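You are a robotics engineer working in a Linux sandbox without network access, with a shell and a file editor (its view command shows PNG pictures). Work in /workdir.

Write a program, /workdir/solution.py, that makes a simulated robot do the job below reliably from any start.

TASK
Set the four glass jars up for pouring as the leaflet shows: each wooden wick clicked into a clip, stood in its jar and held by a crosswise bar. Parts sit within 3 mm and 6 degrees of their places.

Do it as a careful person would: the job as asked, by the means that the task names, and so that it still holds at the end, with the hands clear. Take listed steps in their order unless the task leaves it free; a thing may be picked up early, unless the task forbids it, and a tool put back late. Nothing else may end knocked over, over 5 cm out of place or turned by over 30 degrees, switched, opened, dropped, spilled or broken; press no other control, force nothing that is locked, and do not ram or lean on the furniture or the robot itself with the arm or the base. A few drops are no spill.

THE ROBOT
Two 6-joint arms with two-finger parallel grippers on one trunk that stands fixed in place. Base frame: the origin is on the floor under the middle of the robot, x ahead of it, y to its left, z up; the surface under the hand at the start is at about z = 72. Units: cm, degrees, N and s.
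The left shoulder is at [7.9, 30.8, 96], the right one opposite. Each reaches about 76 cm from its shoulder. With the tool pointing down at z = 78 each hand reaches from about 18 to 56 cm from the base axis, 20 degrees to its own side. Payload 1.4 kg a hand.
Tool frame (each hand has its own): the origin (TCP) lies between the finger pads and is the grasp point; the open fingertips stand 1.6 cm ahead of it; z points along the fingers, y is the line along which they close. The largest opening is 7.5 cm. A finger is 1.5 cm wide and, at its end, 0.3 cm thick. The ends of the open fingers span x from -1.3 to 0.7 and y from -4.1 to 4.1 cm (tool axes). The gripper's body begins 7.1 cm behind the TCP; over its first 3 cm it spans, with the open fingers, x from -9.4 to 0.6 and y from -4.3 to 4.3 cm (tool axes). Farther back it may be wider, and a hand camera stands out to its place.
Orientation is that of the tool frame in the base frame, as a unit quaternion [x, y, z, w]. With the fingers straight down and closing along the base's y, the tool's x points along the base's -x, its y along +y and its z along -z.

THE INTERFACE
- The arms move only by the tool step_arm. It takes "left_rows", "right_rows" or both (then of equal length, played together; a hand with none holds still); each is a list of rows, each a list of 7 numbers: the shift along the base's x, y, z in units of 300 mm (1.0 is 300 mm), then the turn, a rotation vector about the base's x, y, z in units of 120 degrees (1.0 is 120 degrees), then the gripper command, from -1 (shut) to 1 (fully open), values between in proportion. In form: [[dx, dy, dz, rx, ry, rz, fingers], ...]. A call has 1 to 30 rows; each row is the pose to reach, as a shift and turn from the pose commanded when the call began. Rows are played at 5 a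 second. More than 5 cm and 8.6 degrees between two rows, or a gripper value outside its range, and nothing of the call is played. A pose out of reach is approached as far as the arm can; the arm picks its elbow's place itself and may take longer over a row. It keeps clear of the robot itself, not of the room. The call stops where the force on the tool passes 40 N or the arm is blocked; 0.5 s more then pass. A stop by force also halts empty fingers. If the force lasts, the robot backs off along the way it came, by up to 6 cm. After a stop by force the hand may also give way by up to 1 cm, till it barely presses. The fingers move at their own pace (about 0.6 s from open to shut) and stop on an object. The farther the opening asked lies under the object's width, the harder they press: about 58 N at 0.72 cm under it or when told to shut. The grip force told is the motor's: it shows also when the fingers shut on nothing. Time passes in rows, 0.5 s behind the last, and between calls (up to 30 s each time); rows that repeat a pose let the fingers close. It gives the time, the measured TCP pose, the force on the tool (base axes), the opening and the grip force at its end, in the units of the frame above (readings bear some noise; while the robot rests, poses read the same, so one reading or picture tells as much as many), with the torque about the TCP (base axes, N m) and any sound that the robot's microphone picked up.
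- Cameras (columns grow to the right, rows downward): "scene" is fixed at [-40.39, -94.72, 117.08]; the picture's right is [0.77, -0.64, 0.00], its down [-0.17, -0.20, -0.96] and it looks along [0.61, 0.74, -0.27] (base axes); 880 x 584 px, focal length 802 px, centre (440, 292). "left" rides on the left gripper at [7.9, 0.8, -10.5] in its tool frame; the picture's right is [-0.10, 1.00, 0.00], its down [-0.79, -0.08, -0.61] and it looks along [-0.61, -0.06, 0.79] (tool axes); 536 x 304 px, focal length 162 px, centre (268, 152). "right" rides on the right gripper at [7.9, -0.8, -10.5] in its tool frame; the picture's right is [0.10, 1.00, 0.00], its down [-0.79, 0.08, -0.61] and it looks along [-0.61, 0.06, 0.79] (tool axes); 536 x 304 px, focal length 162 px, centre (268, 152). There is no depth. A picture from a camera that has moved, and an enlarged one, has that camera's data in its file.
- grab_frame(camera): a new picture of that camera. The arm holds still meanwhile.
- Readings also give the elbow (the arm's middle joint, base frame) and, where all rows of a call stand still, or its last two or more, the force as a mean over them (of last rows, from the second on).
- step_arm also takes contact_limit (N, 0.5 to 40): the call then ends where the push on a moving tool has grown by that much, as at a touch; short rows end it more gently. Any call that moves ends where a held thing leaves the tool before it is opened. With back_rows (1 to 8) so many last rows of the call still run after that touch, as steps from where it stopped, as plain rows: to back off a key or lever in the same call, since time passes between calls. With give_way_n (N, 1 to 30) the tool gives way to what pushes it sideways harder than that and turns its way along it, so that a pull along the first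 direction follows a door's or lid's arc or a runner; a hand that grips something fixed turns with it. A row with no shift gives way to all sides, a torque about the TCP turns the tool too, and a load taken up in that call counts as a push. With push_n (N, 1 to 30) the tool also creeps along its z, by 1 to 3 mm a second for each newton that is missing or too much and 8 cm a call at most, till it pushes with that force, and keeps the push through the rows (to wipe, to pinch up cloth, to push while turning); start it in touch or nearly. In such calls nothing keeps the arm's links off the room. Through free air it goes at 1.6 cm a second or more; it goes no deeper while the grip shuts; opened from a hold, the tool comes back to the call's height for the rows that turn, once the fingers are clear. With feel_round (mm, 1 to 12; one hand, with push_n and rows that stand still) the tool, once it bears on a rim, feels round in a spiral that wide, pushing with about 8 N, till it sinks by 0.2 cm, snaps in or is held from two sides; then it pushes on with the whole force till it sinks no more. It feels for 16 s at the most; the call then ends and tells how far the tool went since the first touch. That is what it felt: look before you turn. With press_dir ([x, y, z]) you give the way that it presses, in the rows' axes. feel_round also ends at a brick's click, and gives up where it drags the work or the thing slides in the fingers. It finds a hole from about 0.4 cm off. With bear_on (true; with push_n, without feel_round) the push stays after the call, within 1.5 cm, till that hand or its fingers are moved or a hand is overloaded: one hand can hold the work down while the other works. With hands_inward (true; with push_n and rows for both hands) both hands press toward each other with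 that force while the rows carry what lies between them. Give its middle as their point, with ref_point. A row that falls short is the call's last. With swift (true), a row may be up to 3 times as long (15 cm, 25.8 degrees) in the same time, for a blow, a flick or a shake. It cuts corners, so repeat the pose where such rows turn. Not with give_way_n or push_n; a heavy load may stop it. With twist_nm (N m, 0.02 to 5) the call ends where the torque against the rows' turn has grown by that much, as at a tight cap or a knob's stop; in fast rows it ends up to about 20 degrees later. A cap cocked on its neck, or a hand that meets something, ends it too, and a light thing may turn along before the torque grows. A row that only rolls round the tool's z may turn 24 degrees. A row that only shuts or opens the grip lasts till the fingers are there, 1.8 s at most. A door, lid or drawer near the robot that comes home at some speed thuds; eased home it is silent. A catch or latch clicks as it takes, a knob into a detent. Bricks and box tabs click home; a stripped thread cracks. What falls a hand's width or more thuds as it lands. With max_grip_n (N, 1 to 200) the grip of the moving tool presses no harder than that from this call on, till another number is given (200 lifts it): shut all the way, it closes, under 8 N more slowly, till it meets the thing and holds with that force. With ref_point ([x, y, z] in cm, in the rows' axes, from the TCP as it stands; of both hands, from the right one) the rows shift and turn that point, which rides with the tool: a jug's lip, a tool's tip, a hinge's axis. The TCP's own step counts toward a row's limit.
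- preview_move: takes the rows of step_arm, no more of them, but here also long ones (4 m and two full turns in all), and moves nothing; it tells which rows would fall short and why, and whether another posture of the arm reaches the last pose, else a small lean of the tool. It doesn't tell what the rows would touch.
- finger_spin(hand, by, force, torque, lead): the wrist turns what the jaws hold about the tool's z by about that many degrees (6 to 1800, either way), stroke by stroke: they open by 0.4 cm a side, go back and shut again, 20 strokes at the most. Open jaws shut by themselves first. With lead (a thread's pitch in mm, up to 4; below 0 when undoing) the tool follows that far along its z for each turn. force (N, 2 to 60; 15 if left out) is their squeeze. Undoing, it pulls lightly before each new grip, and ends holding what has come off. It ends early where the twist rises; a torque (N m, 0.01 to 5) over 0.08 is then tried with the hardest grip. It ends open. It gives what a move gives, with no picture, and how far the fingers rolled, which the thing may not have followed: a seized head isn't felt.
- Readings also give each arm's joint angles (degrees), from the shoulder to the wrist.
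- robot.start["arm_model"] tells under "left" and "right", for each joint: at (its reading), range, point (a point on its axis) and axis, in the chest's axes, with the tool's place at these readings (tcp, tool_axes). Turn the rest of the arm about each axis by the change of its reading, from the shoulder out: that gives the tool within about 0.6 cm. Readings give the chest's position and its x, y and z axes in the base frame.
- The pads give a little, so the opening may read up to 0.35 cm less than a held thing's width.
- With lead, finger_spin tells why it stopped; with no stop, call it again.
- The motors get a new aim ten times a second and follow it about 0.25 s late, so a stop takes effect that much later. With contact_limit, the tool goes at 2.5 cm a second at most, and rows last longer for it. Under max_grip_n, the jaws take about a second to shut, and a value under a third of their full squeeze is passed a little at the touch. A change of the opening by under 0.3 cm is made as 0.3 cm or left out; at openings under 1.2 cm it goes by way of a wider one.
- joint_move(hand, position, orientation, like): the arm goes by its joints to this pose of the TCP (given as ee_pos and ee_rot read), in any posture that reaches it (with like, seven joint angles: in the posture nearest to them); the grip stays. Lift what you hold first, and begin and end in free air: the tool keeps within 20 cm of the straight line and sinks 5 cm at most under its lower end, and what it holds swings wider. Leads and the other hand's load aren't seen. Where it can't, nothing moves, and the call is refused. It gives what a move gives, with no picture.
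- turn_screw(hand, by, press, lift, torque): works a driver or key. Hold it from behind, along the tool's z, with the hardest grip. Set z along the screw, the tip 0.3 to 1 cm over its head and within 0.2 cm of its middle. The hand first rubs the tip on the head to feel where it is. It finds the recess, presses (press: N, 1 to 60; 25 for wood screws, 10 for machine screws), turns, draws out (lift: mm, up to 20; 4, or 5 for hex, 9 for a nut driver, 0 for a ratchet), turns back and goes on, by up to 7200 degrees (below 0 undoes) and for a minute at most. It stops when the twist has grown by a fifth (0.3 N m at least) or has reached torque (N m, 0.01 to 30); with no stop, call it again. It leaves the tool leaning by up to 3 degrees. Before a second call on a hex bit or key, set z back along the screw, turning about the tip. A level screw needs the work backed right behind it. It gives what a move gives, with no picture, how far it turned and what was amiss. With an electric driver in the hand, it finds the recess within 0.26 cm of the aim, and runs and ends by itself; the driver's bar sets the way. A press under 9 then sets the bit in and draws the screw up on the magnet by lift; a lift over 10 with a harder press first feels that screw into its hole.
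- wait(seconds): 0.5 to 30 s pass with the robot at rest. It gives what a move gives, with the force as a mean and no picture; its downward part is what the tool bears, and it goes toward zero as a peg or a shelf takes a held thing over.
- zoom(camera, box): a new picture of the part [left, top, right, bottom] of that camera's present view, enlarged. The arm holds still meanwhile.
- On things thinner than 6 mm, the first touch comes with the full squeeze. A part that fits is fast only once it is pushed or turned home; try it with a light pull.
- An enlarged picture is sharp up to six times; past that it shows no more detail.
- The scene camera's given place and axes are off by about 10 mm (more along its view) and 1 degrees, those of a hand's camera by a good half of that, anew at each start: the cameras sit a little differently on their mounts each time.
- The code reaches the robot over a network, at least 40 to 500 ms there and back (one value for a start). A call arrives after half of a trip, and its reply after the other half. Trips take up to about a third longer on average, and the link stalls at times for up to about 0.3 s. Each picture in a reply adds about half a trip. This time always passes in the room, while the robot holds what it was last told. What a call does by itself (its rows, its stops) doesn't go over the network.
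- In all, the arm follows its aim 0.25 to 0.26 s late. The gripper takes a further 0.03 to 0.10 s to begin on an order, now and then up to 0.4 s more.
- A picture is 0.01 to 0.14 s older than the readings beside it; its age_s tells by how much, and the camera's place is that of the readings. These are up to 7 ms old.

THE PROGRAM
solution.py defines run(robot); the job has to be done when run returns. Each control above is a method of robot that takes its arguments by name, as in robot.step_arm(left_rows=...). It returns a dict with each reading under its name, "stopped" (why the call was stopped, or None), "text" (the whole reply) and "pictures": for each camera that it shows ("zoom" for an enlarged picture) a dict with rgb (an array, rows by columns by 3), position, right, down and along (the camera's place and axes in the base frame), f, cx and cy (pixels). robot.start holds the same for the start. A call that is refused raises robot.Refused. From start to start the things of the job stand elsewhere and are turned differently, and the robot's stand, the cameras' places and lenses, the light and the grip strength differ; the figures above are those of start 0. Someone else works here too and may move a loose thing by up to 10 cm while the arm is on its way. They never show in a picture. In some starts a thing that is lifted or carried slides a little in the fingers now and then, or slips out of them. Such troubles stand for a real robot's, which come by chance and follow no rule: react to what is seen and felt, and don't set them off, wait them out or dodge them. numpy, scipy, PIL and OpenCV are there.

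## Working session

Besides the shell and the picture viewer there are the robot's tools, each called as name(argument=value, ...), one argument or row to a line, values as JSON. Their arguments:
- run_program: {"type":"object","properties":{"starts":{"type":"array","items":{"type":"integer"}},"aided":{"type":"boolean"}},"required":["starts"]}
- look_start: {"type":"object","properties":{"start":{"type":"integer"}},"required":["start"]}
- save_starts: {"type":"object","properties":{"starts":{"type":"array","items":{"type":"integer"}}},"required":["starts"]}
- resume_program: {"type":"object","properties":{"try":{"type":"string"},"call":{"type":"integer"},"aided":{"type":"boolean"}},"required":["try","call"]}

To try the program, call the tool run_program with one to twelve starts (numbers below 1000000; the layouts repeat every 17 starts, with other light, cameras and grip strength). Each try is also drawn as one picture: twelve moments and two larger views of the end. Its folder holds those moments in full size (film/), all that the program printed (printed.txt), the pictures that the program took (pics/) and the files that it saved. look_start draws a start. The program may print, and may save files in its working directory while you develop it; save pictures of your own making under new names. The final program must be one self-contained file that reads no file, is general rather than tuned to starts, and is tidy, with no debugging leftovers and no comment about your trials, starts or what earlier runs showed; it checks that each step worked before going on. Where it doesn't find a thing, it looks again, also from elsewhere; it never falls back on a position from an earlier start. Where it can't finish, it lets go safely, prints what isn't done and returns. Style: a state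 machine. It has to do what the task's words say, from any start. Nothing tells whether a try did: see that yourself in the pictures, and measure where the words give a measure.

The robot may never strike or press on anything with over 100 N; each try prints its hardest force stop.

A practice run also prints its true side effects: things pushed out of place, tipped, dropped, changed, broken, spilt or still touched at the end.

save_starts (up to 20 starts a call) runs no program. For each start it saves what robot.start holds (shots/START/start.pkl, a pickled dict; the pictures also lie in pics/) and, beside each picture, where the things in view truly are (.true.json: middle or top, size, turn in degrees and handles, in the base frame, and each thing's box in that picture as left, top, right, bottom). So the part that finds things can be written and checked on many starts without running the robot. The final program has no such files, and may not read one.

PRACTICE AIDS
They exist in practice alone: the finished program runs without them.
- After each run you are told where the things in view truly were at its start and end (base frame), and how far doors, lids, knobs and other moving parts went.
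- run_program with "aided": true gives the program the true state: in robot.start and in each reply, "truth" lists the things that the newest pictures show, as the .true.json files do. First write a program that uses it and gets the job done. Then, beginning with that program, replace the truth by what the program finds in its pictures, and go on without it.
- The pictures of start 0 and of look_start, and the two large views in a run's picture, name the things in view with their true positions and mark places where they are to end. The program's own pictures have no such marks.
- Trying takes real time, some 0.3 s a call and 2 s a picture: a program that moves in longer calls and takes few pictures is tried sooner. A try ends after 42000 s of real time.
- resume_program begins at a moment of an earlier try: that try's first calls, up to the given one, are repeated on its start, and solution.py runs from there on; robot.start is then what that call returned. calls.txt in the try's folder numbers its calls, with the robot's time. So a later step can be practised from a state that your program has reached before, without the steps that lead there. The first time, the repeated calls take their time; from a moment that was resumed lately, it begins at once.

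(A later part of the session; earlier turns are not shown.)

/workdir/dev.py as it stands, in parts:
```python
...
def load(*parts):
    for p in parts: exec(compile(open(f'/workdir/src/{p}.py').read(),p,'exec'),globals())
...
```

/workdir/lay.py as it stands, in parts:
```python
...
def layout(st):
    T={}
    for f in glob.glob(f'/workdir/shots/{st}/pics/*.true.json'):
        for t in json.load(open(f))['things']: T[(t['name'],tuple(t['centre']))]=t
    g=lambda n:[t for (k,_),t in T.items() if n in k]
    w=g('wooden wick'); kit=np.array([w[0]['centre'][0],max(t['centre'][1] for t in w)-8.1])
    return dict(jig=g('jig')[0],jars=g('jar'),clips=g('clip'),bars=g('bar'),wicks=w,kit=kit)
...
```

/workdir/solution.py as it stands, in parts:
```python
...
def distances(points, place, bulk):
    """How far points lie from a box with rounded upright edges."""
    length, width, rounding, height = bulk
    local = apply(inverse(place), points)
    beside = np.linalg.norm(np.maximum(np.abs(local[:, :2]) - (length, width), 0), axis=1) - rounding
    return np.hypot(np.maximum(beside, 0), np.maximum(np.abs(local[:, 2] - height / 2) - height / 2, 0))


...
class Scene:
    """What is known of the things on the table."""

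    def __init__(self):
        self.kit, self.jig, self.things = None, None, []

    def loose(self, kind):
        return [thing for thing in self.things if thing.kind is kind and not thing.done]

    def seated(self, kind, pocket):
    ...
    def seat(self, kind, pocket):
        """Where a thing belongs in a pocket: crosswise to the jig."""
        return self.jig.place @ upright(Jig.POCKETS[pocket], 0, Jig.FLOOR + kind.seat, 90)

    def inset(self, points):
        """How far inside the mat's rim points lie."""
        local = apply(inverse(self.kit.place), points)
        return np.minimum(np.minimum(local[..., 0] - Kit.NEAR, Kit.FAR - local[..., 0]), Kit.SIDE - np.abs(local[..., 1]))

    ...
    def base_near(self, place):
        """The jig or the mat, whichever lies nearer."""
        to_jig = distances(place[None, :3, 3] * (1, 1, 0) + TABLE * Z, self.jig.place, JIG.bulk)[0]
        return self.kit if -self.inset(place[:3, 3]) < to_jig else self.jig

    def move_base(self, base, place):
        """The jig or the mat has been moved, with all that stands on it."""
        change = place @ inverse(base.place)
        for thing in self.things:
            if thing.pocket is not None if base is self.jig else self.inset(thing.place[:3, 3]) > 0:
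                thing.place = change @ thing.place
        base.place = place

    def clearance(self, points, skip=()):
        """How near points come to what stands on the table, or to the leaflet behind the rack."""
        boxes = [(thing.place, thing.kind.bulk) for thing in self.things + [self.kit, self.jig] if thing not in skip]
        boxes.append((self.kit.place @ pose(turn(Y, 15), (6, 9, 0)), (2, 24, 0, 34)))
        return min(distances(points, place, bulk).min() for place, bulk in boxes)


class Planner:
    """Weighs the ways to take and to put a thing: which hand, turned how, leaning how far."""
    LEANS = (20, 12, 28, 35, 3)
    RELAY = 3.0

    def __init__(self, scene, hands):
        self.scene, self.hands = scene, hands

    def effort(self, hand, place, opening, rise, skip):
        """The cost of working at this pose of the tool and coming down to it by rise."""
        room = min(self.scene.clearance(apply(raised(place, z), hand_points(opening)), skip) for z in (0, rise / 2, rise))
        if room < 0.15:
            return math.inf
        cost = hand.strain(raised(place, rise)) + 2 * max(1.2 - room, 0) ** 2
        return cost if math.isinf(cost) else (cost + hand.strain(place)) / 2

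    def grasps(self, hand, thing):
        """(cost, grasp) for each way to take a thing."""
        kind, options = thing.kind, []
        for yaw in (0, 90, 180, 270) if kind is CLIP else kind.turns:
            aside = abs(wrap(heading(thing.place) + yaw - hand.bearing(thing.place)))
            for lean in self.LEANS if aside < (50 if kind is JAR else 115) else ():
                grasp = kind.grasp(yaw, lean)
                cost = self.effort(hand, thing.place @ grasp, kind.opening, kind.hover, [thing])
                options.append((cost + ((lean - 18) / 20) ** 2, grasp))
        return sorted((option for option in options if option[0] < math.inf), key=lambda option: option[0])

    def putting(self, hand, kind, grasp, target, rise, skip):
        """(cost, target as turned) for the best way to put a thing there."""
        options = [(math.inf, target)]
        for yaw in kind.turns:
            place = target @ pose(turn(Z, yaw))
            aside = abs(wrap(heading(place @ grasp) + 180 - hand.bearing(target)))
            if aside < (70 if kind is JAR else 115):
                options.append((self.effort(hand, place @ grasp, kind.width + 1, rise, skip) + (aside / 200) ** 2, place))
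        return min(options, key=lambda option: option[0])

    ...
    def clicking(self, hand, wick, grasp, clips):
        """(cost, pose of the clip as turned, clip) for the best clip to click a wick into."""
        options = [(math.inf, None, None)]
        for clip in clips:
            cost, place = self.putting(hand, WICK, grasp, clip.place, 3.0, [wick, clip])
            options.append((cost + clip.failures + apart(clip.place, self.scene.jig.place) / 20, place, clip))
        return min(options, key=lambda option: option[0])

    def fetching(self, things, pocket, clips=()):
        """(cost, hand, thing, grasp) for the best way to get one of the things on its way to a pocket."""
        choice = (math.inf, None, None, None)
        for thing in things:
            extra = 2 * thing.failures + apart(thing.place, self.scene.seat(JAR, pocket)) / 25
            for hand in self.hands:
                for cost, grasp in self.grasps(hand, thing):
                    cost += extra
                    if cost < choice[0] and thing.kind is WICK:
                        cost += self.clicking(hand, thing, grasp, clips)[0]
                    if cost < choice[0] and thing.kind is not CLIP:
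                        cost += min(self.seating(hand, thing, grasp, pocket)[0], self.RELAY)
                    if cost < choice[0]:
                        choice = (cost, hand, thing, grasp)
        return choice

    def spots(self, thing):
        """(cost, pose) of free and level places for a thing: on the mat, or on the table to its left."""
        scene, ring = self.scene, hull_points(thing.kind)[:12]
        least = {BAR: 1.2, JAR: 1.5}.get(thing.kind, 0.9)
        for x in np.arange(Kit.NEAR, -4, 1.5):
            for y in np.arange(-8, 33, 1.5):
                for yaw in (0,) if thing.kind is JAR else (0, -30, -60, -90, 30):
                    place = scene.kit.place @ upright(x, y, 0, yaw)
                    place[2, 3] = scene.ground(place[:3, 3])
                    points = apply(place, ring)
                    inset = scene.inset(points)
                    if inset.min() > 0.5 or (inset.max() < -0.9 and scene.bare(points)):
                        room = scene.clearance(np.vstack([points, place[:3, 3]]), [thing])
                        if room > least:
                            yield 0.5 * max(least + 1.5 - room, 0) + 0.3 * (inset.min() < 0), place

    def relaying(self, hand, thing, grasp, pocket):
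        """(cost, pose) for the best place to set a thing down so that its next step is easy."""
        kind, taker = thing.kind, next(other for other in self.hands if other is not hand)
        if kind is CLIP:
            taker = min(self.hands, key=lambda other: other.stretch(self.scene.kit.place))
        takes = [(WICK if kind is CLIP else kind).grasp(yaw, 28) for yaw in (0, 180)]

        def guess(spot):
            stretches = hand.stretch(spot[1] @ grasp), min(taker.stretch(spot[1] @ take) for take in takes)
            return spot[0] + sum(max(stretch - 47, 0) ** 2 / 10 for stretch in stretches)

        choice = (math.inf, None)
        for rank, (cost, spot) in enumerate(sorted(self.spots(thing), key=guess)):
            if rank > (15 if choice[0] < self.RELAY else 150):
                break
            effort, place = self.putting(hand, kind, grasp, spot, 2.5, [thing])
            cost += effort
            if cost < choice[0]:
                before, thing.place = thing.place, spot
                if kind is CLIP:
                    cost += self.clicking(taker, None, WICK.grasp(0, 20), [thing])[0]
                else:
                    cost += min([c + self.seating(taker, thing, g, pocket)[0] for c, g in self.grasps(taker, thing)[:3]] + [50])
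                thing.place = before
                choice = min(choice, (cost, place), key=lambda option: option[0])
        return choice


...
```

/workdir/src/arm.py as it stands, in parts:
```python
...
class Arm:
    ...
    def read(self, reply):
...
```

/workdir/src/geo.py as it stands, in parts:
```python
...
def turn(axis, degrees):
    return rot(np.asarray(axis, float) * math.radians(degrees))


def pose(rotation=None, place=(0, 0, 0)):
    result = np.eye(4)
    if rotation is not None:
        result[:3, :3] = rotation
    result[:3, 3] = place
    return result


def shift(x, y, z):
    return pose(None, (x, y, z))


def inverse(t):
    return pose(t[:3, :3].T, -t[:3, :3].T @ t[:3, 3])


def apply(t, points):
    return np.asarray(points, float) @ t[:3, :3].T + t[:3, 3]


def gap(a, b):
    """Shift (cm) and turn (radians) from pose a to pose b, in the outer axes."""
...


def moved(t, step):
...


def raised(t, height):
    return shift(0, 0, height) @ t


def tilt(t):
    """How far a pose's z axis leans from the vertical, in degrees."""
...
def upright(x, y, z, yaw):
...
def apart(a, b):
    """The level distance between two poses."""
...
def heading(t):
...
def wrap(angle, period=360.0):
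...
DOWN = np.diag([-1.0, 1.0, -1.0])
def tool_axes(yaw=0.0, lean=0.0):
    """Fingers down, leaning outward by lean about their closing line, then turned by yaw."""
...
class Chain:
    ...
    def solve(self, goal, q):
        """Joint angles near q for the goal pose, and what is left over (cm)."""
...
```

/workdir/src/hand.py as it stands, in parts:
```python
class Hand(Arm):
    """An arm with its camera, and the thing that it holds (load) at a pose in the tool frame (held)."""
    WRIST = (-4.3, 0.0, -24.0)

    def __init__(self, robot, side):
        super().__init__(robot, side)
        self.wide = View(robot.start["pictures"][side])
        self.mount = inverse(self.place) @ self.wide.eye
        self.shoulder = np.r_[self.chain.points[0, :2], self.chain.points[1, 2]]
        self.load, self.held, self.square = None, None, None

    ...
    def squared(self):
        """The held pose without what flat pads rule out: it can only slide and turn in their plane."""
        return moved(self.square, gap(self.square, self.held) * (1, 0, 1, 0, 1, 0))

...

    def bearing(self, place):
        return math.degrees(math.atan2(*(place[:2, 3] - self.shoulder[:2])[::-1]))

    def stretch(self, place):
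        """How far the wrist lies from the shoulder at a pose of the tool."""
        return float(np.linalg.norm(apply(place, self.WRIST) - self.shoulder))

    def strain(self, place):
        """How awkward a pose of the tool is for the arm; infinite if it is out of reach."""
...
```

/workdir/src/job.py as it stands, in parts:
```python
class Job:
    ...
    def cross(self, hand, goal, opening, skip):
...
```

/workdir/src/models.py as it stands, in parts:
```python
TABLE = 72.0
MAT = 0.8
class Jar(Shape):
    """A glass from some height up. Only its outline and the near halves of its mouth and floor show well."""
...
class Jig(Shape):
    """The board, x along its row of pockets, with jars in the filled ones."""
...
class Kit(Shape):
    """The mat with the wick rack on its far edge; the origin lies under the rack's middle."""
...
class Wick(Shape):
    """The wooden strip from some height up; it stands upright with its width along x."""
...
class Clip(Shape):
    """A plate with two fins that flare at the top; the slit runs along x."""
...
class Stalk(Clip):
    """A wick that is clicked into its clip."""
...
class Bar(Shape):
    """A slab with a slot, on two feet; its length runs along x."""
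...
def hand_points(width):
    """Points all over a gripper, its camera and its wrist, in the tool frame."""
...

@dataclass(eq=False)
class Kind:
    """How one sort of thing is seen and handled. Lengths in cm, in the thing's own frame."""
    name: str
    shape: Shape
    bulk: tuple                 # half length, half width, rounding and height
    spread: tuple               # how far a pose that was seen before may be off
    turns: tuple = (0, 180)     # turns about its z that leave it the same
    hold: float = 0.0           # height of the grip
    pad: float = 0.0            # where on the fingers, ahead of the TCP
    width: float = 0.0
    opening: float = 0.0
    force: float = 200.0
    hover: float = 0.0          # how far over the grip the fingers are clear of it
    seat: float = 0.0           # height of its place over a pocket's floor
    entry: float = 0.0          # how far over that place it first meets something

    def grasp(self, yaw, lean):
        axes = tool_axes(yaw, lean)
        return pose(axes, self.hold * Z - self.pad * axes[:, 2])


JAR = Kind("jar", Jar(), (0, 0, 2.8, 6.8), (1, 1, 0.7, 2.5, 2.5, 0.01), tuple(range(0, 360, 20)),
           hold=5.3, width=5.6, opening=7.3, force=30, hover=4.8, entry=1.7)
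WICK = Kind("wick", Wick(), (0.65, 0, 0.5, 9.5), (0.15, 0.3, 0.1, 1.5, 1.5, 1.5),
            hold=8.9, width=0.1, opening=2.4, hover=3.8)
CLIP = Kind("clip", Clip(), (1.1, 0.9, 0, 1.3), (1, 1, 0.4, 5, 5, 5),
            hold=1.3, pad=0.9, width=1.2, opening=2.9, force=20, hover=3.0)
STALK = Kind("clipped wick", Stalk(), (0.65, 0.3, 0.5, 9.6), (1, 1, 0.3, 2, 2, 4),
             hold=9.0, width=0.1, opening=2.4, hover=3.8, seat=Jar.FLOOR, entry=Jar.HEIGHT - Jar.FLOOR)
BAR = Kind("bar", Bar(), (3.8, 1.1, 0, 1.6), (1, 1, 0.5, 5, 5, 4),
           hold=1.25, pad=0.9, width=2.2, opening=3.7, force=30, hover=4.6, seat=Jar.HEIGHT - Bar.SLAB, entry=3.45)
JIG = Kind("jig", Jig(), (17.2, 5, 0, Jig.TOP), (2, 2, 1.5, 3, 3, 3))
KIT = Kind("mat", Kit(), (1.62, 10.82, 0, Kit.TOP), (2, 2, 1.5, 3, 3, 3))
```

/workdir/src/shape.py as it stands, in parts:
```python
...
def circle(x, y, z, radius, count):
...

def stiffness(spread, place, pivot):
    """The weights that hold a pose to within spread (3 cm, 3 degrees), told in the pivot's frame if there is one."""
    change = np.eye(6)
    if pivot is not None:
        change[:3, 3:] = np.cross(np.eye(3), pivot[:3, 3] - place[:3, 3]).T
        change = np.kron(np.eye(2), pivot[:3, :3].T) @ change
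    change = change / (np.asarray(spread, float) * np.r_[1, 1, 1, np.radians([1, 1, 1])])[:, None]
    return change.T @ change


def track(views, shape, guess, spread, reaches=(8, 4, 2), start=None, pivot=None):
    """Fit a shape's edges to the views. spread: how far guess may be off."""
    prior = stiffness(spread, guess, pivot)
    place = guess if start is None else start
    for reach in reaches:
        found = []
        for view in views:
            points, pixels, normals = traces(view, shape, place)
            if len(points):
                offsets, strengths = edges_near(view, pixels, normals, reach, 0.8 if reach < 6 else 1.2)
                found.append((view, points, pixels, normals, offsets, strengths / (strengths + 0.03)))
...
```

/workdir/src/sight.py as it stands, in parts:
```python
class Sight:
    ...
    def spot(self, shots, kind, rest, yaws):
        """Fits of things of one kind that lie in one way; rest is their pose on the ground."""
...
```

```bash
cd /workdir
python3 - <<'EOF'
import json,pickle
s=pickle.load(open('/workdir/shots/0/start.pkl','rb'))
print(s['arm_model']['left']['range'],s['arm_model']['right']['range'])
print([k for k in s if k not in ('pictures','arm_model')])
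EOF
cat plan_test.py | head -50; tail -5 runs/021_start7/calls.txt | cut -c1-300
```

```text
[[-148.0, 173.0], [-88.0, 118.0], [0.0, 0.0], [2.0, 175.0], [-88.0, 88.0], [2.0, 178.0], [-118.0, 118.0]] [[-148.0, 173.0], [-88.0, 118.0], [0.0, 0.0], [2.0, 175.0], [-88.0, 88.0], [2.0, 178.0], [-118.0, 118.0]]
['stopped', 'text', 'clock', 'left_ee_pos', 'left_ee_rot', 'left_contact_force', 'left_ft_torque', 'left_width', 'left_grip_force', 'left_joint angles', 'left_elbow', 'right_ee_pos', 'right_ee_rot', 'right_contact_force', 'right_ft_torque', 'right_width', 'right_grip_force', 'right_joint angles', 'right_elbow', 'chest position', 'chest axes']
import sys,time
from dev import *
from lay import layout
class Rb: pass
def world(st):
    l=layout(st); r=Rb(); r.start=pickle.load(open(f'shots/{st}/start.pkl','rb'))
    hands=[Hand(r,'left'),Hand(r,'right')]; sc=Scene()
    sc.kit=Thing(KIT,upright(*l['kit'],72,0)); j=l['jig']; sc.jig=Thing(JIG,upright(*j['centre'][:2],72,wrap(j['yaw']+90,180)-90))
    for t in l['jars']: sc.things.append(Thing(JAR,upright(*t['centre'][:2],72.4,0)))
    for y in Kit.SLOTS: sc.things.append(Thing(WICK,sc.kit.place@shift(0,y,MAT)))
    for k,n in ((CLIP,'clips'),(BAR,'bars')):
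        for t in l[n]: sc.things.append(Thing(k,upright(*t['centre'][:2],sc.ground(np.array(t['centre'])),t['yaw'])))
    return sc,hands
def lean(g): return round(tilt(g@pose(DOWN)))
if __name__=='__main__':
  for st in [int(a) for a in sys.argv[1:]] or range(17):
    sc,hands=world(st); P=Planner(sc,hands); out=[]; t0=time.time()
    for kind,order in ((JAR,(3,2,1,0)),(STALK,(0,1,2,3)),(BAR,(0,1,2,3))):
        for k in order:
            for rep in range(3):
                things=sc.loose(kind) or sc.loose(WICK)
                c,h,th,g=P.fetching(things,k,sc.loose(CLIP))
                if h is None:
                    c,h,th,g=P.fetching(sc.loose(CLIP),k)
                    if h is None: out.append('FAIL'); break
                    c2,p=P.relaying(h,th,g,k); th.place=p; out.append('TIDY%.1f/%.1f'%(c,c2)); continue
                s='%s%s%d:%.1f'%(h.side[0].upper(),th.kind.name[0],lean(g),[x for x,y in P.grasps(h,th) if np.allclose(y,g)][0])
                if th.kind is WICK:
                    c2,p,clip=P.clicking(h,th,g,sc.loose(CLIP)); sc.things.remove(clip); th.kind=STALK; s+='c%.1f'%c2
                c3,p=P.seating(h,th,g,k)
                if c3<P.RELAY*(1+rep): th.place=p; th.done=True; th.pocket=k; out.append(s+'>%.1f'%c3); break
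                c4,p=P.relaying(h,th,g,k)
                if p is None: out.append(s+' NOSPOT'); break
                th.place=p; loc=inverse(sc.kit.place)@p; out.append(s+'~%.1f(%d,%d,%d)'%(c4,loc[0,3],loc[1,3],wrap(heading(loc),180)))
        out.append('\n    ')
    print(st,'%.0fs'%(time.time()-t0),' '.join(out).rstrip())
58 66.2 s zoom
59 68.7 s step_arm
60 70.8 s step_arm
61 70.9 s zoom
62 74.6 s step_arm
```

```bash
cd /workdir && python3 - <<'EOF'
s=open('src/models.py').read()
a=s.index('@dataclass(eq=False)\nclass Kind')
s=s[:a]+'''@dataclass(eq=False)
class Grasp:
    """One way to hold a thing. A makeshift one only serves to set a fallen thing up again."""
    tool: np.ndarray            # the tool's pose in the thing's frame
    width: float
    opening: float
    cost: float = 0.0
    release: np.ndarray = None  # makeshift only: the thing's pose over the ground as it is let go


def pinch(yaw, lean, height, pad):
    """The tool's pose that has a point of a thing's axis between the fingers, pad ahead of the TCP."""
    axes = tool_axes(yaw, lean)
    return pose(axes, height * Z - pad * axes[:, 2])


def from_above(yaws, height, pad, width, opening):
    return [Grasp(pinch(yaw, lean, height, pad), width, opening, ((lean - 18) / 20) ** 2)
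            for yaw in yaws for lean in (3, 12, 20, 28, 35)]


def bar_rolls():
    """Grasps that roll a bar most of the way from its side to its feet, or from its back to its side."""
    for side in (-1, 1):
        on_side = pose(turn(X, 90 * side), (0, side * 1.15, 1.1))
        on_back = pose(turn(X, 180), (0, 0, Bar.TOP))
        for yaw in (0, 180):
            for lean in (0, 15, 28):
                yield Grasp(inverse(on_side) @ pinch(yaw, lean, 1.85, 0.9), 0.9, 2.6, lean / 30,
                            pose(turn(X, 30 * side), (0, 0, 0.55)))
                yield Grasp(inverse(on_back) @ pinch(yaw, lean, 1.1, 1.1), 2.2, 3.7, lean / 30,
                            pose(turn(X, 118 * side), (0, 0, 1.75)))


@dataclass(eq=False)
class Kind:
    """How one sort of thing is seen and handled. Lengths in cm, in the thing's own frame."""
    name: str
    shape: Shape
    bulk: tuple                 # half length, half width, rounding and height
    spread: tuple               # how far a pose that was seen before may be off
    step: float = 360           # how finely its turn is searched
    turns: tuple = (0, 180)     # turns about its z that leave it the same
    grasps: list = ()
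    force: float = 200.0
    hover: float = 0.0          # how far over the grip the fingers are clear of it
    seat: float = 0.0           # height of its place over a pocket's floor
    entry: float = 0.0          # how far over that place it first meets something
    slants: list = ()           # poses over the ground when it leans on an edge
    falls: list = ()            # poses over the ground when it has fallen over


JAR = Kind("jar", Jar(), (0, 0, 2.8, 6.8), (1, 1, 0.7, 2.5, 2.5, 0.01), turns=range(0, 360, 20),
           grasps=from_above(range(0, 360, 20), 5.3, 0, 5.6, 7.3), force=30, hover=4.8, entry=1.7)
WICK = Kind("wick", Wick(), (0.65, 0, 0.5, 9.5), (0.3, 0.3, 0.2, 2, 2, 3), 10,
            grasps=from_above((0, 180), 8.9, 0, 0.1, 2.4), hover=3.8)
CLIP = Kind("clip", Clip(), (1.1, 0.9, 0, 1.3), (1, 1, 0.4, 5, 5, 5), 15,
            grasps=from_above((0, 180), 1.3, 0.9, 0.8, 2.6) + from_above((90, 270), 1.3, 0.9, 1.5, 3.2),
            force=20, hover=3.0, slants=[pose(turn(axis, 25), (0, 0, 0.4)) for axis in (X, -X, Y, -Y)])
STALK = Kind("clipped wick", Stalk(), (0.65, 0.3, 0.5, 9.6), (1, 1, 0.3, 2, 2, 4), 15,
             grasps=from_above((0, 180), 9.0, 0, 0.1, 2.4), hover=3.8, seat=0.52, entry=Jar.HEIGHT - 0.5)
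BAR = Kind("bar", Bar(), (3.8, 1.1, 0, 1.6), (1, 1, 0.5, 5, 5, 4), 6,
           grasps=from_above((0, 180), 1.25, 0.9, 2.2, 3.7) + list(bar_rolls()),
           force=30, hover=4.6, seat=Jar.HEIGHT - Bar.SLAB, entry=3.45,
           slants=[pose(turn(axis, 22), (0, 0, 0.4)) for axis in (X, -X)],
           falls=[pose(turn(X, 90), (0, 0.8, 1.1)), pose(turn(X, 180), (0, 0, Bar.TOP))])
JIG = Kind("jig", Jig(), (17.2, 5, 0, Jig.TOP), (2, 2, 1.5, 3, 3, 3))
KIT = Kind("mat", Kit(), (1.62, 10.82, 0, Kit.TOP), (2, 2, 1.5, 3, 3, 3))
'''
open('src/models.py','w').write(s)

s=open('src/shape.py').read()
a=s.index('def stiffness('); b=s.index('def track(')
s=s[:a]+'''def stiffness(spread, place, pivot):
    """The weights that hold a pose to within spread (3 in cm, 3 in degrees), which is told in the pivot's frame."""
    change = np.eye(6)
    change[:3, 3:] = np.cross(np.eye(3), pivot[:3, 3] - place[:3, 3]).T
    change = np.kron(np.eye(2), pivot[:3, :3].T) @ change
    change /= (np.asarray(spread, float) * np.r_[1, 1, 1, np.radians([1, 1, 1])])[:, None]
    return change.T @ change


'''+s[b:]
s=s.replace("prior = stiffness(spread, guess, pivot)","prior = stiffness(spread, guess, guess if pivot is None else pivot)")
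open('src/shape.py','w').write(s)

s=open('src/hand.py').read()
s=s.replace('''    """An arm with its camera, and the thing that it holds (load) at a pose in the tool frame (held)."""''','''    """An arm with its camera, and the thing that it holds (load) by a grasp, at a pose in the tool frame (held)."""''')
s=s.replace("self.load, self.held, self.square = None, None, None","self.load, self.grasp, self.held = None, None, None")
s=s.replace("return moved(self.square, gap(self.square, self.held) * (1, 0, 1, 0, 1, 0))","square = inverse(self.grasp.tool)\n        return moved(square, gap(square, self.held) * (1, 0, 1, 0, 1, 0))")
s=s.replace('''    def bearing(self, place):
        return math.degrees(math.atan2(*(place[:2, 3] - self.shoulder[:2])[::-1]))
''','''    def bearing(self, place):
        return math.degrees(math.atan2(*(place[:2, 3] - self.shoulder[:2])[::-1]))

    def aside(self, place):
        """How far a pose of the tool is turned from the way that the arm points."""
        return abs(wrap(heading(place) + 180 - self.bearing(place)))
''')
open('src/hand.py','w').write(s)
EOF
cat > src/scene.py <<'EOF'


@dataclass(eq=False)
class Thing:
    kind: Kind
    place: np.ndarray
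    pocket: int = None      # the pocket at which it has been put
    done: bool = False      # it was seen to sit there as it should
    failures: int = 0

    @property
    def corners(self):
        return apply(self.place, self.kind.shape.corners)

    @property
    def middle(self):
        return apply(self.place, self.kind.bulk[3] / 2 * Z)

    @property
    def fallen(self):
        return tilt(self.place) > 45


def distances(points, place, bulk):
    """How far points lie from a box with rounded upright edges."""
    length, width, rounding, height = bulk
    local = apply(inverse(place), points)
    beside = np.linalg.norm(np.maximum(np.abs(local[..., :2]) - (length, width), 0), axis=-1) - rounding
    return np.hypot(np.maximum(beside, 0), np.maximum(np.abs(local[..., 2] - height / 2) - height / 2, 0))


def hull_points(kind):
    """Points all round a thing, in its own frame; the first twelve are its footprint."""
    length, width, rounding, height = kind.bulk
    ring = circle(0, 0, 0, 1, 12)[0]
    ring = ring * rounding + np.clip(ring * 1.5, -1, 1) * (length, width, 0)
    return np.vstack([ring + z * Z for z in np.linspace(0, height, 2 + int(height / 2.5))])


class Scene:
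    """What is known of the things on the table."""

    def __init__(self):
        self.kit, self.jig, self.things, self.blocked = None, None, [], []

    def loose(self, kind):
        return [thing for thing in self.things if thing.kind is kind and not thing.done]

    def at_pocket(self, kind, pocket):
        return next((thing for thing in self.things if thing.kind is kind and thing.pocket == pocket), None)

    def seated(self, kind, pocket):
        return any(thing.kind is kind and thing.pocket == pocket and thing.done for thing in self.things)

    def ready_clips(self):
        return [clip for clip in self.loose(CLIP) if tilt(clip.place) < 4 and clip.failures < 2]

    def racked(self, thing):
        return thing.kind is WICK and distances(apply(thing.place, Z), self.kit.place, KIT.bulk) == 0

    def seat(self, kind, pocket):
        """Where a thing belongs in a pocket: crosswise to the jig."""
        return self.jig.place @ upright(Jig.POCKETS[pocket], 0, Jig.FLOOR + kind.seat, 90)

    def inset(self, points):
        """How far inside the mat's rim points lie."""
        x, y, _ = apply(inverse(self.kit.place), points).T
        return np.minimum(np.minimum(x - Kit.NEAR, Kit.FAR - x), Kit.SIDE - np.abs(y))

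    def ground(self, points):
        return TABLE + MAT * (self.inset(points) > 0)

    def beside_jig(self, point):
        """How far a point lies beside the jig."""
        return float(distances(np.r_[point[:2], TABLE], self.jig.place, JIG.bulk))

    def base_near(self, point):
        """The jig or the mat, whichever lies nearer."""
        return self.kit if -self.inset(point) < self.beside_jig(point) else self.jig

    def move_base(self, base, place):
        """The jig or the mat has been moved, with all that stands on it."""
        change = place @ inverse(base.place)
        for thing in self.things:
            if thing.pocket is not None if base is self.jig else self.inset(thing.middle) > 0:
                thing.place = change @ thing.place
        base.place = place

    def clearance(self, points, skip=()):
        """How near points come to what stands on the table, or to the leaflet behind the rack."""
        boxes = [(thing.place, thing.kind.bulk) for thing in self.things + [self.kit, self.jig] if thing not in skip]
        boxes.append((self.kit.place @ pose(turn(Y, 15), (6, 9, 0)), (2, 24, 0, 34)))
        return min(distances(points, place, bulk).min() for place, bulk in boxes)


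class Planner:
    """Weighs the ways to take and to put a thing: which hand, turned how, leaning how far."""
    RELAY = 3.0

    def __init__(self, scene, hands):
        self.scene, self.hands = scene, hands

    def effort(self, hand, place, opening, rise, skip):
        """The cost of working at this pose of the tool and coming down to it by rise."""
        points = apply(place, hand_points(opening))
        if hand.stretch(place) > 54 or np.min(points[:, 2] - self.scene.ground(points)) < 0:
            return math.inf
        room = min(self.scene.clearance(points + z * Z, skip) for z in (0, rise / 2, rise))
        if room < 0.15:
            return math.inf
        cost = hand.strain(raised(place, rise)) + 2 * max(1.2 - room, 0) ** 2
        return cost if math.isinf(cost) else (cost + hand.strain(place)) / 2

    def grasps(self, hand, thing):
        """(cost, grasp) for each way to take a thing."""
        kind, options = thing.kind, []
        for grasp in kind.grasps:
            place = thing.place @ grasp.tool
            limit = 50 if kind is JAR and not thing.fallen else 125
            if thing.fallen == (grasp.release is not None) and place[2, 2] < -0.5 and hand.aside(place) < limit:
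                options.append((grasp.cost + self.effort(hand, place, grasp.opening, kind.hover, [thing]), grasp))
        return sorted((option for option in options if option[0] < math.inf), key=lambda option: option[0])

    def putting(self, hand, kind, grasp, target, rise, skip):
        """(cost, target as turned) for the best way to put a thing there."""
        options = [(math.inf, target)]
        for yaw in kind.turns:
            place = target @ pose(turn(Z, yaw)) @ (np.eye(4) if grasp.release is None else grasp.release)
            aside = hand.aside(place @ grasp.tool)
            if aside < (70 if kind is JAR and grasp.release is None else 125):
                effort = self.effort(hand, place @ grasp.tool, grasp.width + 1, rise, skip)
                options.append((effort + (aside / 200) ** 2, place))
        return min(options, key=lambda option: option[0])

    def seating(self, hand, thing, grasp, pocket):
        """(cost, seat as turned) for putting a thing in its place at a pocket."""
        kind = STALK if thing.kind is WICK else thing.kind
        if kind is CLIP or grasp.release is not None:
            return math.inf, None
        skip = [thing] + [other for other in self.scene.things if other.pocket == pocket]
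        return self.putting(hand, kind, grasp, self.scene.seat(kind, pocket), kind.entry + 1.5, skip)

    def clicking(self, hand, wick, grasp, clips):
        """(cost, pose of the clip as turned, clip) for the best clip to click a wick into."""
        options = [(math.inf, None, None)]
        for clip in clips:
            cost, place = self.putting(hand, WICK, grasp, clip.place, 3.0, [wick, clip])
            options.append((cost + clip.failures + apart(clip.place, self.scene.jig.place) / 20, place, clip))
        return min(options, key=lambda option: option[0])

    def righting(self, hand, thing, grasp):
        """The cost of setting a fallen thing up again by this grasp, where there is room."""
        x, y, _ = apply(self.scene.kit.place, (-12, 0, 0))
        places = [upright(x, y, TABLE + MAT, yaw) for yaw in range(0, 180, 30)]
        return min(self.putting(hand, thing.kind, grasp, place, 2.5, self.scene.things)[0] for place in places)

    def fetching(self, things, pocket):
        """(cost, hand, thing, grasp) for the best way to get one of the things on its way to a pocket."""
        choice = (math.inf, None, None, None)
        for thing in things:
            extra = 2 * thing.failures + apart(thing.place, self.scene.seat(JAR, pocket)) / 25
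            for hand in self.hands:
                for cost, grasp in self.grasps(hand, thing):
                    cost += extra
                    if cost < choice[0] and thing.fallen:
                        cost += self.righting(hand, thing, grasp)
                    elif cost < choice[0] and thing.kind is WICK:
                        cost += self.clicking(hand, thing, grasp, self.scene.ready_clips())[0]
                    if cost < choice[0]:
                        cost += min(self.seating(hand, thing, grasp, pocket)[0], self.RELAY)
                    if cost < choice[0]:
                        choice = (cost, hand, thing, grasp)
        return choice

    def spots(self, thing):
        """(cost, pose) of free and level places for a thing: on the mat, or on the table to its left."""
        scene, ring = self.scene, hull_points(thing.kind)[:12]
        least = {BAR: 1.2, JAR: 1.5}.get(thing.kind, 0.9)
        for x, y in np.mgrid[Kit.NEAR:-4:1.5, -8:33:1.5].reshape(2, -1).T:
            for yaw in (0,) if thing.kind is JAR else range(0, 180, 30):
                place = scene.kit.place @ upright(x, y, 0, yaw)
                place[2, 3] = scene.ground(place[:3, 3])
                points = apply(place, ring)
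                inset, front = scene.inset(points), apply(inverse(scene.kit.place), points)[:, 0].min()
                level = inset.min() > 0.5 or (inset.max() < -0.9 and front > Kit.NEAR - 1.5)
                if level and all(apart(place, other) > 2.5 for other in scene.blocked):
                    room = scene.clearance(np.vstack([points, place[:3, 3]]), [thing])
                    if room > least:
                        yield 0.5 * max(least + 1.5 - room, 0) + 0.3 * (inset.min() < 0), place

    def onward(self, hand, thing, spot, pocket):
        """The cost of a hand's next step with a thing that has been set down on a spot."""
        stand_in = Thing(thing.kind, spot)
        if thing.kind is CLIP:
            return min(self.clicking(hand, None, grasp, [stand_in])[0] + grasp.cost for grasp in WICK.grasps[1:5])
        options = self.grasps(hand, stand_in)[:3]
        return min([cost + min(self.seating(hand, stand_in, grasp, pocket)[0], 8) for cost, grasp in options] + [50])

    def relaying(self, hand, thing, grasp, pocket):
        """(cost, pose) for the best place to set a thing down so that its next step is easy."""
        kind = thing.kind
        goal = self.scene.kit.place if kind is CLIP else self.scene.seat(JAR, pocket)
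        nearest = min(self.hands, key=lambda other: np.linalg.norm(goal[:3, 3] - other.shoulder))
        other = next(other for other in self.hands if other is not hand)
        takers = [nearest] if kind is CLIP or grasp.release is not None else [other]
        takes = [g.tool for g in (WICK if kind is CLIP else kind).grasps if g.release is None and g.cost < 0.3]
        release = np.eye(4) if grasp.release is None else grasp.release

        def guess(spot):
            turns = (spot[1] @ pose(turn(Z, yaw)) @ release @ grasp.tool for yaw in kind.turns)
            stretches = min(map(hand.stretch, turns)), min(takers[0].stretch(spot[1] @ take) for take in takes)
            return spot[0] + sum(max(stretch - 47, 0) ** 2 / 10 for stretch in stretches)

        choice = (math.inf, None)
        for rank, (cost, spot) in enumerate(sorted(self.spots(thing), key=guess)):
            if rank > 15 and choice[0] < self.RELAY or rank > 150 and choice[0] < 50:
                break
            effort, place = self.putting(hand, kind, grasp, spot, 2.5, [thing])
            if cost + effort < choice[0]:
                cost += effort + min(self.onward(taker, thing, spot, pocket) for taker in takers)
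                choice = min(choice, (cost, place), key=lambda option: option[0])
        return choice
EOF
sed -i 's/takers = \[nearest\] if kind is CLIP or grasp.release is not None else \[other\]/taker = nearest if kind is CLIP or grasp.release is not None else other/; s/takers\[0\]/taker/; s/min(self.onward(taker, thing, spot, pocket) for taker in takers)/self.onward(taker, thing, spot, pocket)/' src/scene.py
cat > plan_test.py <<'EOF'
import sys,time
from dev import *
from lay import layout
class Rb: pass
def world(st):
    l=layout(st); r=Rb(); r.start=pickle.load(open(f'shots/{st}/start.pkl','rb'))
    hands=[Hand(r,'left'),Hand(r,'right')]; sc=Scene()
    sc.kit=Thing(KIT,upright(*l['kit'],72,0)); j=l['jig']; sc.jig=Thing(JIG,upright(*j['centre'][:2],72,wrap(j['yaw']+90,180)-90))
    for t in l['jars']: sc.things.append(Thing(JAR,upright(*t['centre'][:2],72.4,0)))
    for y in Kit.SLOTS: sc.things.append(Thing(WICK,sc.kit.place@shift(0,y,MAT)))
    for k,n in ((CLIP,'clips'),(BAR,'bars')):
        for t in l[n]:
            p=upright(*t['centre'][:2],sc.ground(np.array(t['centre'])),t['yaw'])
            if t['tilt']>60: p=p@BAR.falls[0]
            elif t['tilt']>15: p=upright(*t['centre'][:2],72,t['yaw'])@k.slants[0]
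            elif t['tilt']>3: p[2,3]=72.4
            if t['tilt']>3 and t['tilt']<=15 and k is BAR: p[2,3]=72.75
            sc.things.append(Thing(k,p))
    return sc,hands
def lean(p): return round(tilt(p@pose(DOWN)))
if __name__=='__main__':
  for st in [int(a) for a in sys.argv[1:]] or range(17):
    sc,hands=world(st); P=Planner(sc,hands); out=[]; t0=time.time()
    for kind,order in ((JAR,(3,2,1,0)),(STALK,(0,1,2,3)),(BAR,(0,1,2,3))):
        for k in order:
            for rep in range(4):
                things=sc.loose(kind) or sc.loose(WICK)
                c,h,th,g=P.fetching(things,k)
                if h is None:
                    c,h,th,g=P.fetching(sc.loose(CLIP),k)
                    if h is None: out.append('FAIL'); break
                    sc.things.remove(th); c2,p=P.relaying(h,th,g,k); sc.things.append(th); th.place=p; out.append('TIDY%.1f/%.1f'%(c,c2)); continue
                s='%s%s%d:%.1f'%(h.side[0].upper(),th.kind.name[0],lean(th.place@g.tool),[x for x,y in P.grasps(h,th) if y is g][0])
                sc.things.remove(th)
                if th.kind is WICK:
                    c2,p,clip=P.clicking(h,th,g,sc.ready_clips()); sc.things.remove(clip); th.kind=STALK; s+='c%.1f'%c2
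                c3,p=P.seating(h,th,g,k)
                c4,p4=(9,None) if c3<3.5 else P.relaying(h,th,g,k)
                sc.things.append(th)
                if c3<c4+3: th.place=p; th.done=True; th.pocket=k; out.append(s+'>%.1f'%c3); break
                p=p4
                if p is None: out.append(s+' NOSPOT'); break
                if g.release is not None: s+='ROLL q%s'%np.degrees(h.solve(p@g.tool)[0]).round(); p=p@inverse(g.release)
                th.place=p; loc=inverse(sc.kit.place)@p; out.append(s+'~%.1f(%d,%d,%d)'%(c4,loc[0,3],loc[1,3],wrap(heading(loc),180)))
            else: out.append('LOOP')
        out.append('\n    ')
    print(st,'%.0fs'%(time.time()-t0),' '.join(out).rstrip())
EOF
python3 plan_test.py 1 10 7
```

```text
1 9s Lj28:0.3>0.0 Lj20:0.0>0.0 Lj20:0.0>0.0 Lj20:0.0>0.0 
     Rw28:0.3c1.4~0.3(-19,22,30) Lc20:0.0>0.0 Rw28:0.2c1.6~0.3(-19,22,30) Lc20:0.0>0.0 Rw35:0.7c2.0>0.3 Rw28:0.2c2.5>0.0 
     Lb28:0.3>0.0 Rb12:0.2~0.4(-19,29,-90) Lb20:0.0>0.0 Rb28:0.8>0.8 Rb0:0.0ROLL q[-26.  53. 108.  12.  30.   9.]~0.2(-15,-6,-30) Rb20:0.1>0.1
10 11s Lj28:0.2>0.0 Lj20:0.1>0.0 Lj20:0.0>0.0 Lj20:0.0>0.0 
     Rw20:0.0c1.2~0.3(-19,22,30) Lc20:0.0>0.0 Rw20:0.0c1.5~0.3(-19,22,30) Lc20:0.0>0.0 Rw28:0.2c1.9>0.4 FAIL 
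     Rb12:0.2~0.3(-18,23,60) Lb20:0.0>0.0 Rb12:0.3~0.3(-18,23,60) Lb20:0.0>0.0 Rb22:0.7~0.3(-18,23,60) Lb20:0.0>0.0 FAIL
7 8s Lj28:0.2>0.0 Lj20:0.0>0.0 Lj20:0.0>0.0 Lj20:0.0>0.0 
     Rw20:0.1c1.1~0.3(-19,16,30) Lc20:0.0>0.0 Rw20:0.0c1.4~0.3(-19,16,30) Lc20:0.0>0.0 Rw35:0.7c1.8>1.3 Rw28:0.2c2.3>0.1 
     Lb20:0.0>0.0 Lb35:2.4>0.0 Rb3:0.6~0.3(-15,8,0) Lb28:0.2>0.0 Rb20:2.2>0.3
```

```bash
cd /workdir && ls -la src && cat build.sh && wc -l src/*
```

```text
total 152
drwxr-xr-x  2 agent agent  4096 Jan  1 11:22 .
drwxr-xr-x 10 agent agent  4096 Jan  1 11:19 ..
-rw-r--r--  1 agent agent  8796 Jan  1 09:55 arm.py
-rw-r--r--  1 agent agent  2035 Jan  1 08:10 dbg.py
-rw-r--r--  1 agent agent  4187 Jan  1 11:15 geo.py
-rw-r--r--  1 agent agent  5010 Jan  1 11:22 hand.py
-rw-r--r--  1 agent agent 18251 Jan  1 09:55 job.py
-rw-r--r--  1 agent agent 12177 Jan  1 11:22 models.py
-rw-r--r--  1 agent agent 11311 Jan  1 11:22 scene.py
-rw-r--r--  1 agent agent 11959 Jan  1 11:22 shape.py
-rw-r--r--  1 agent agent  9296 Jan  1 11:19 sight.py
-rw-r--r--  1 agent agent   832 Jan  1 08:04 t_hyst.py
-rw-r--r--  1 agent agent  1550 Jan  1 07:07 t_ident.py
-rw-r--r--  1 agent agent  1011 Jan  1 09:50 t_j4.py
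-rw-r--r--  1 agent agent  1490 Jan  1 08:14 t_kin.py
-rw-r--r--  1 agent agent  2711 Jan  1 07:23 t_move.py
-rw-r--r--  1 agent agent  2898 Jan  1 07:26 t_pics.py
-rw-r--r--  1 agent agent  1635 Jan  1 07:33 t_pics2.py
-rw-r--r--  1 agent agent  1180 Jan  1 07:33 t_snap.py
-rw-r--r--  1 agent agent  1455 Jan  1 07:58 t_survey.py
-rw-r--r--  1 agent agent  4085 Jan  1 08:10 t_wick.py
-rw-r--r--  1 agent agent  2799 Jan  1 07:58 view.py
#!/bin/bash
# ./build.sh [extra parts]  : debug build;   ./build.sh final : stripped build
cd /workdir; P="geo arm view shape models hand scene sight job"
if [ "$1" = final ]; then for p in $P; do grep -v '#D$' src/$p.py; done > solution.py
else for p in $P dbg "$@"; do cat src/$p.py; done > solution.py; fi
python3 -m py_compile solution.py
   175 src/arm.py
    30 src/dbg.py
   140 src/geo.py
    98 src/hand.py
   391 src/job.py
   252 src/models.py
   222 src/scene.py
   230 src/shape.py
   155 src/sight.py
    17 src/t_hyst.py
    32 src/t_ident.py
    18 src/t_j4.py
    22 src/t_kin.py
    50 src/t_move.py
    39 src/t_pics.py
    29 src/t_pics2.py
    20 src/t_snap.py
    26 src/t_survey.py
    68 src/t_wick.py
    58 src/view.py
  2072 total
```

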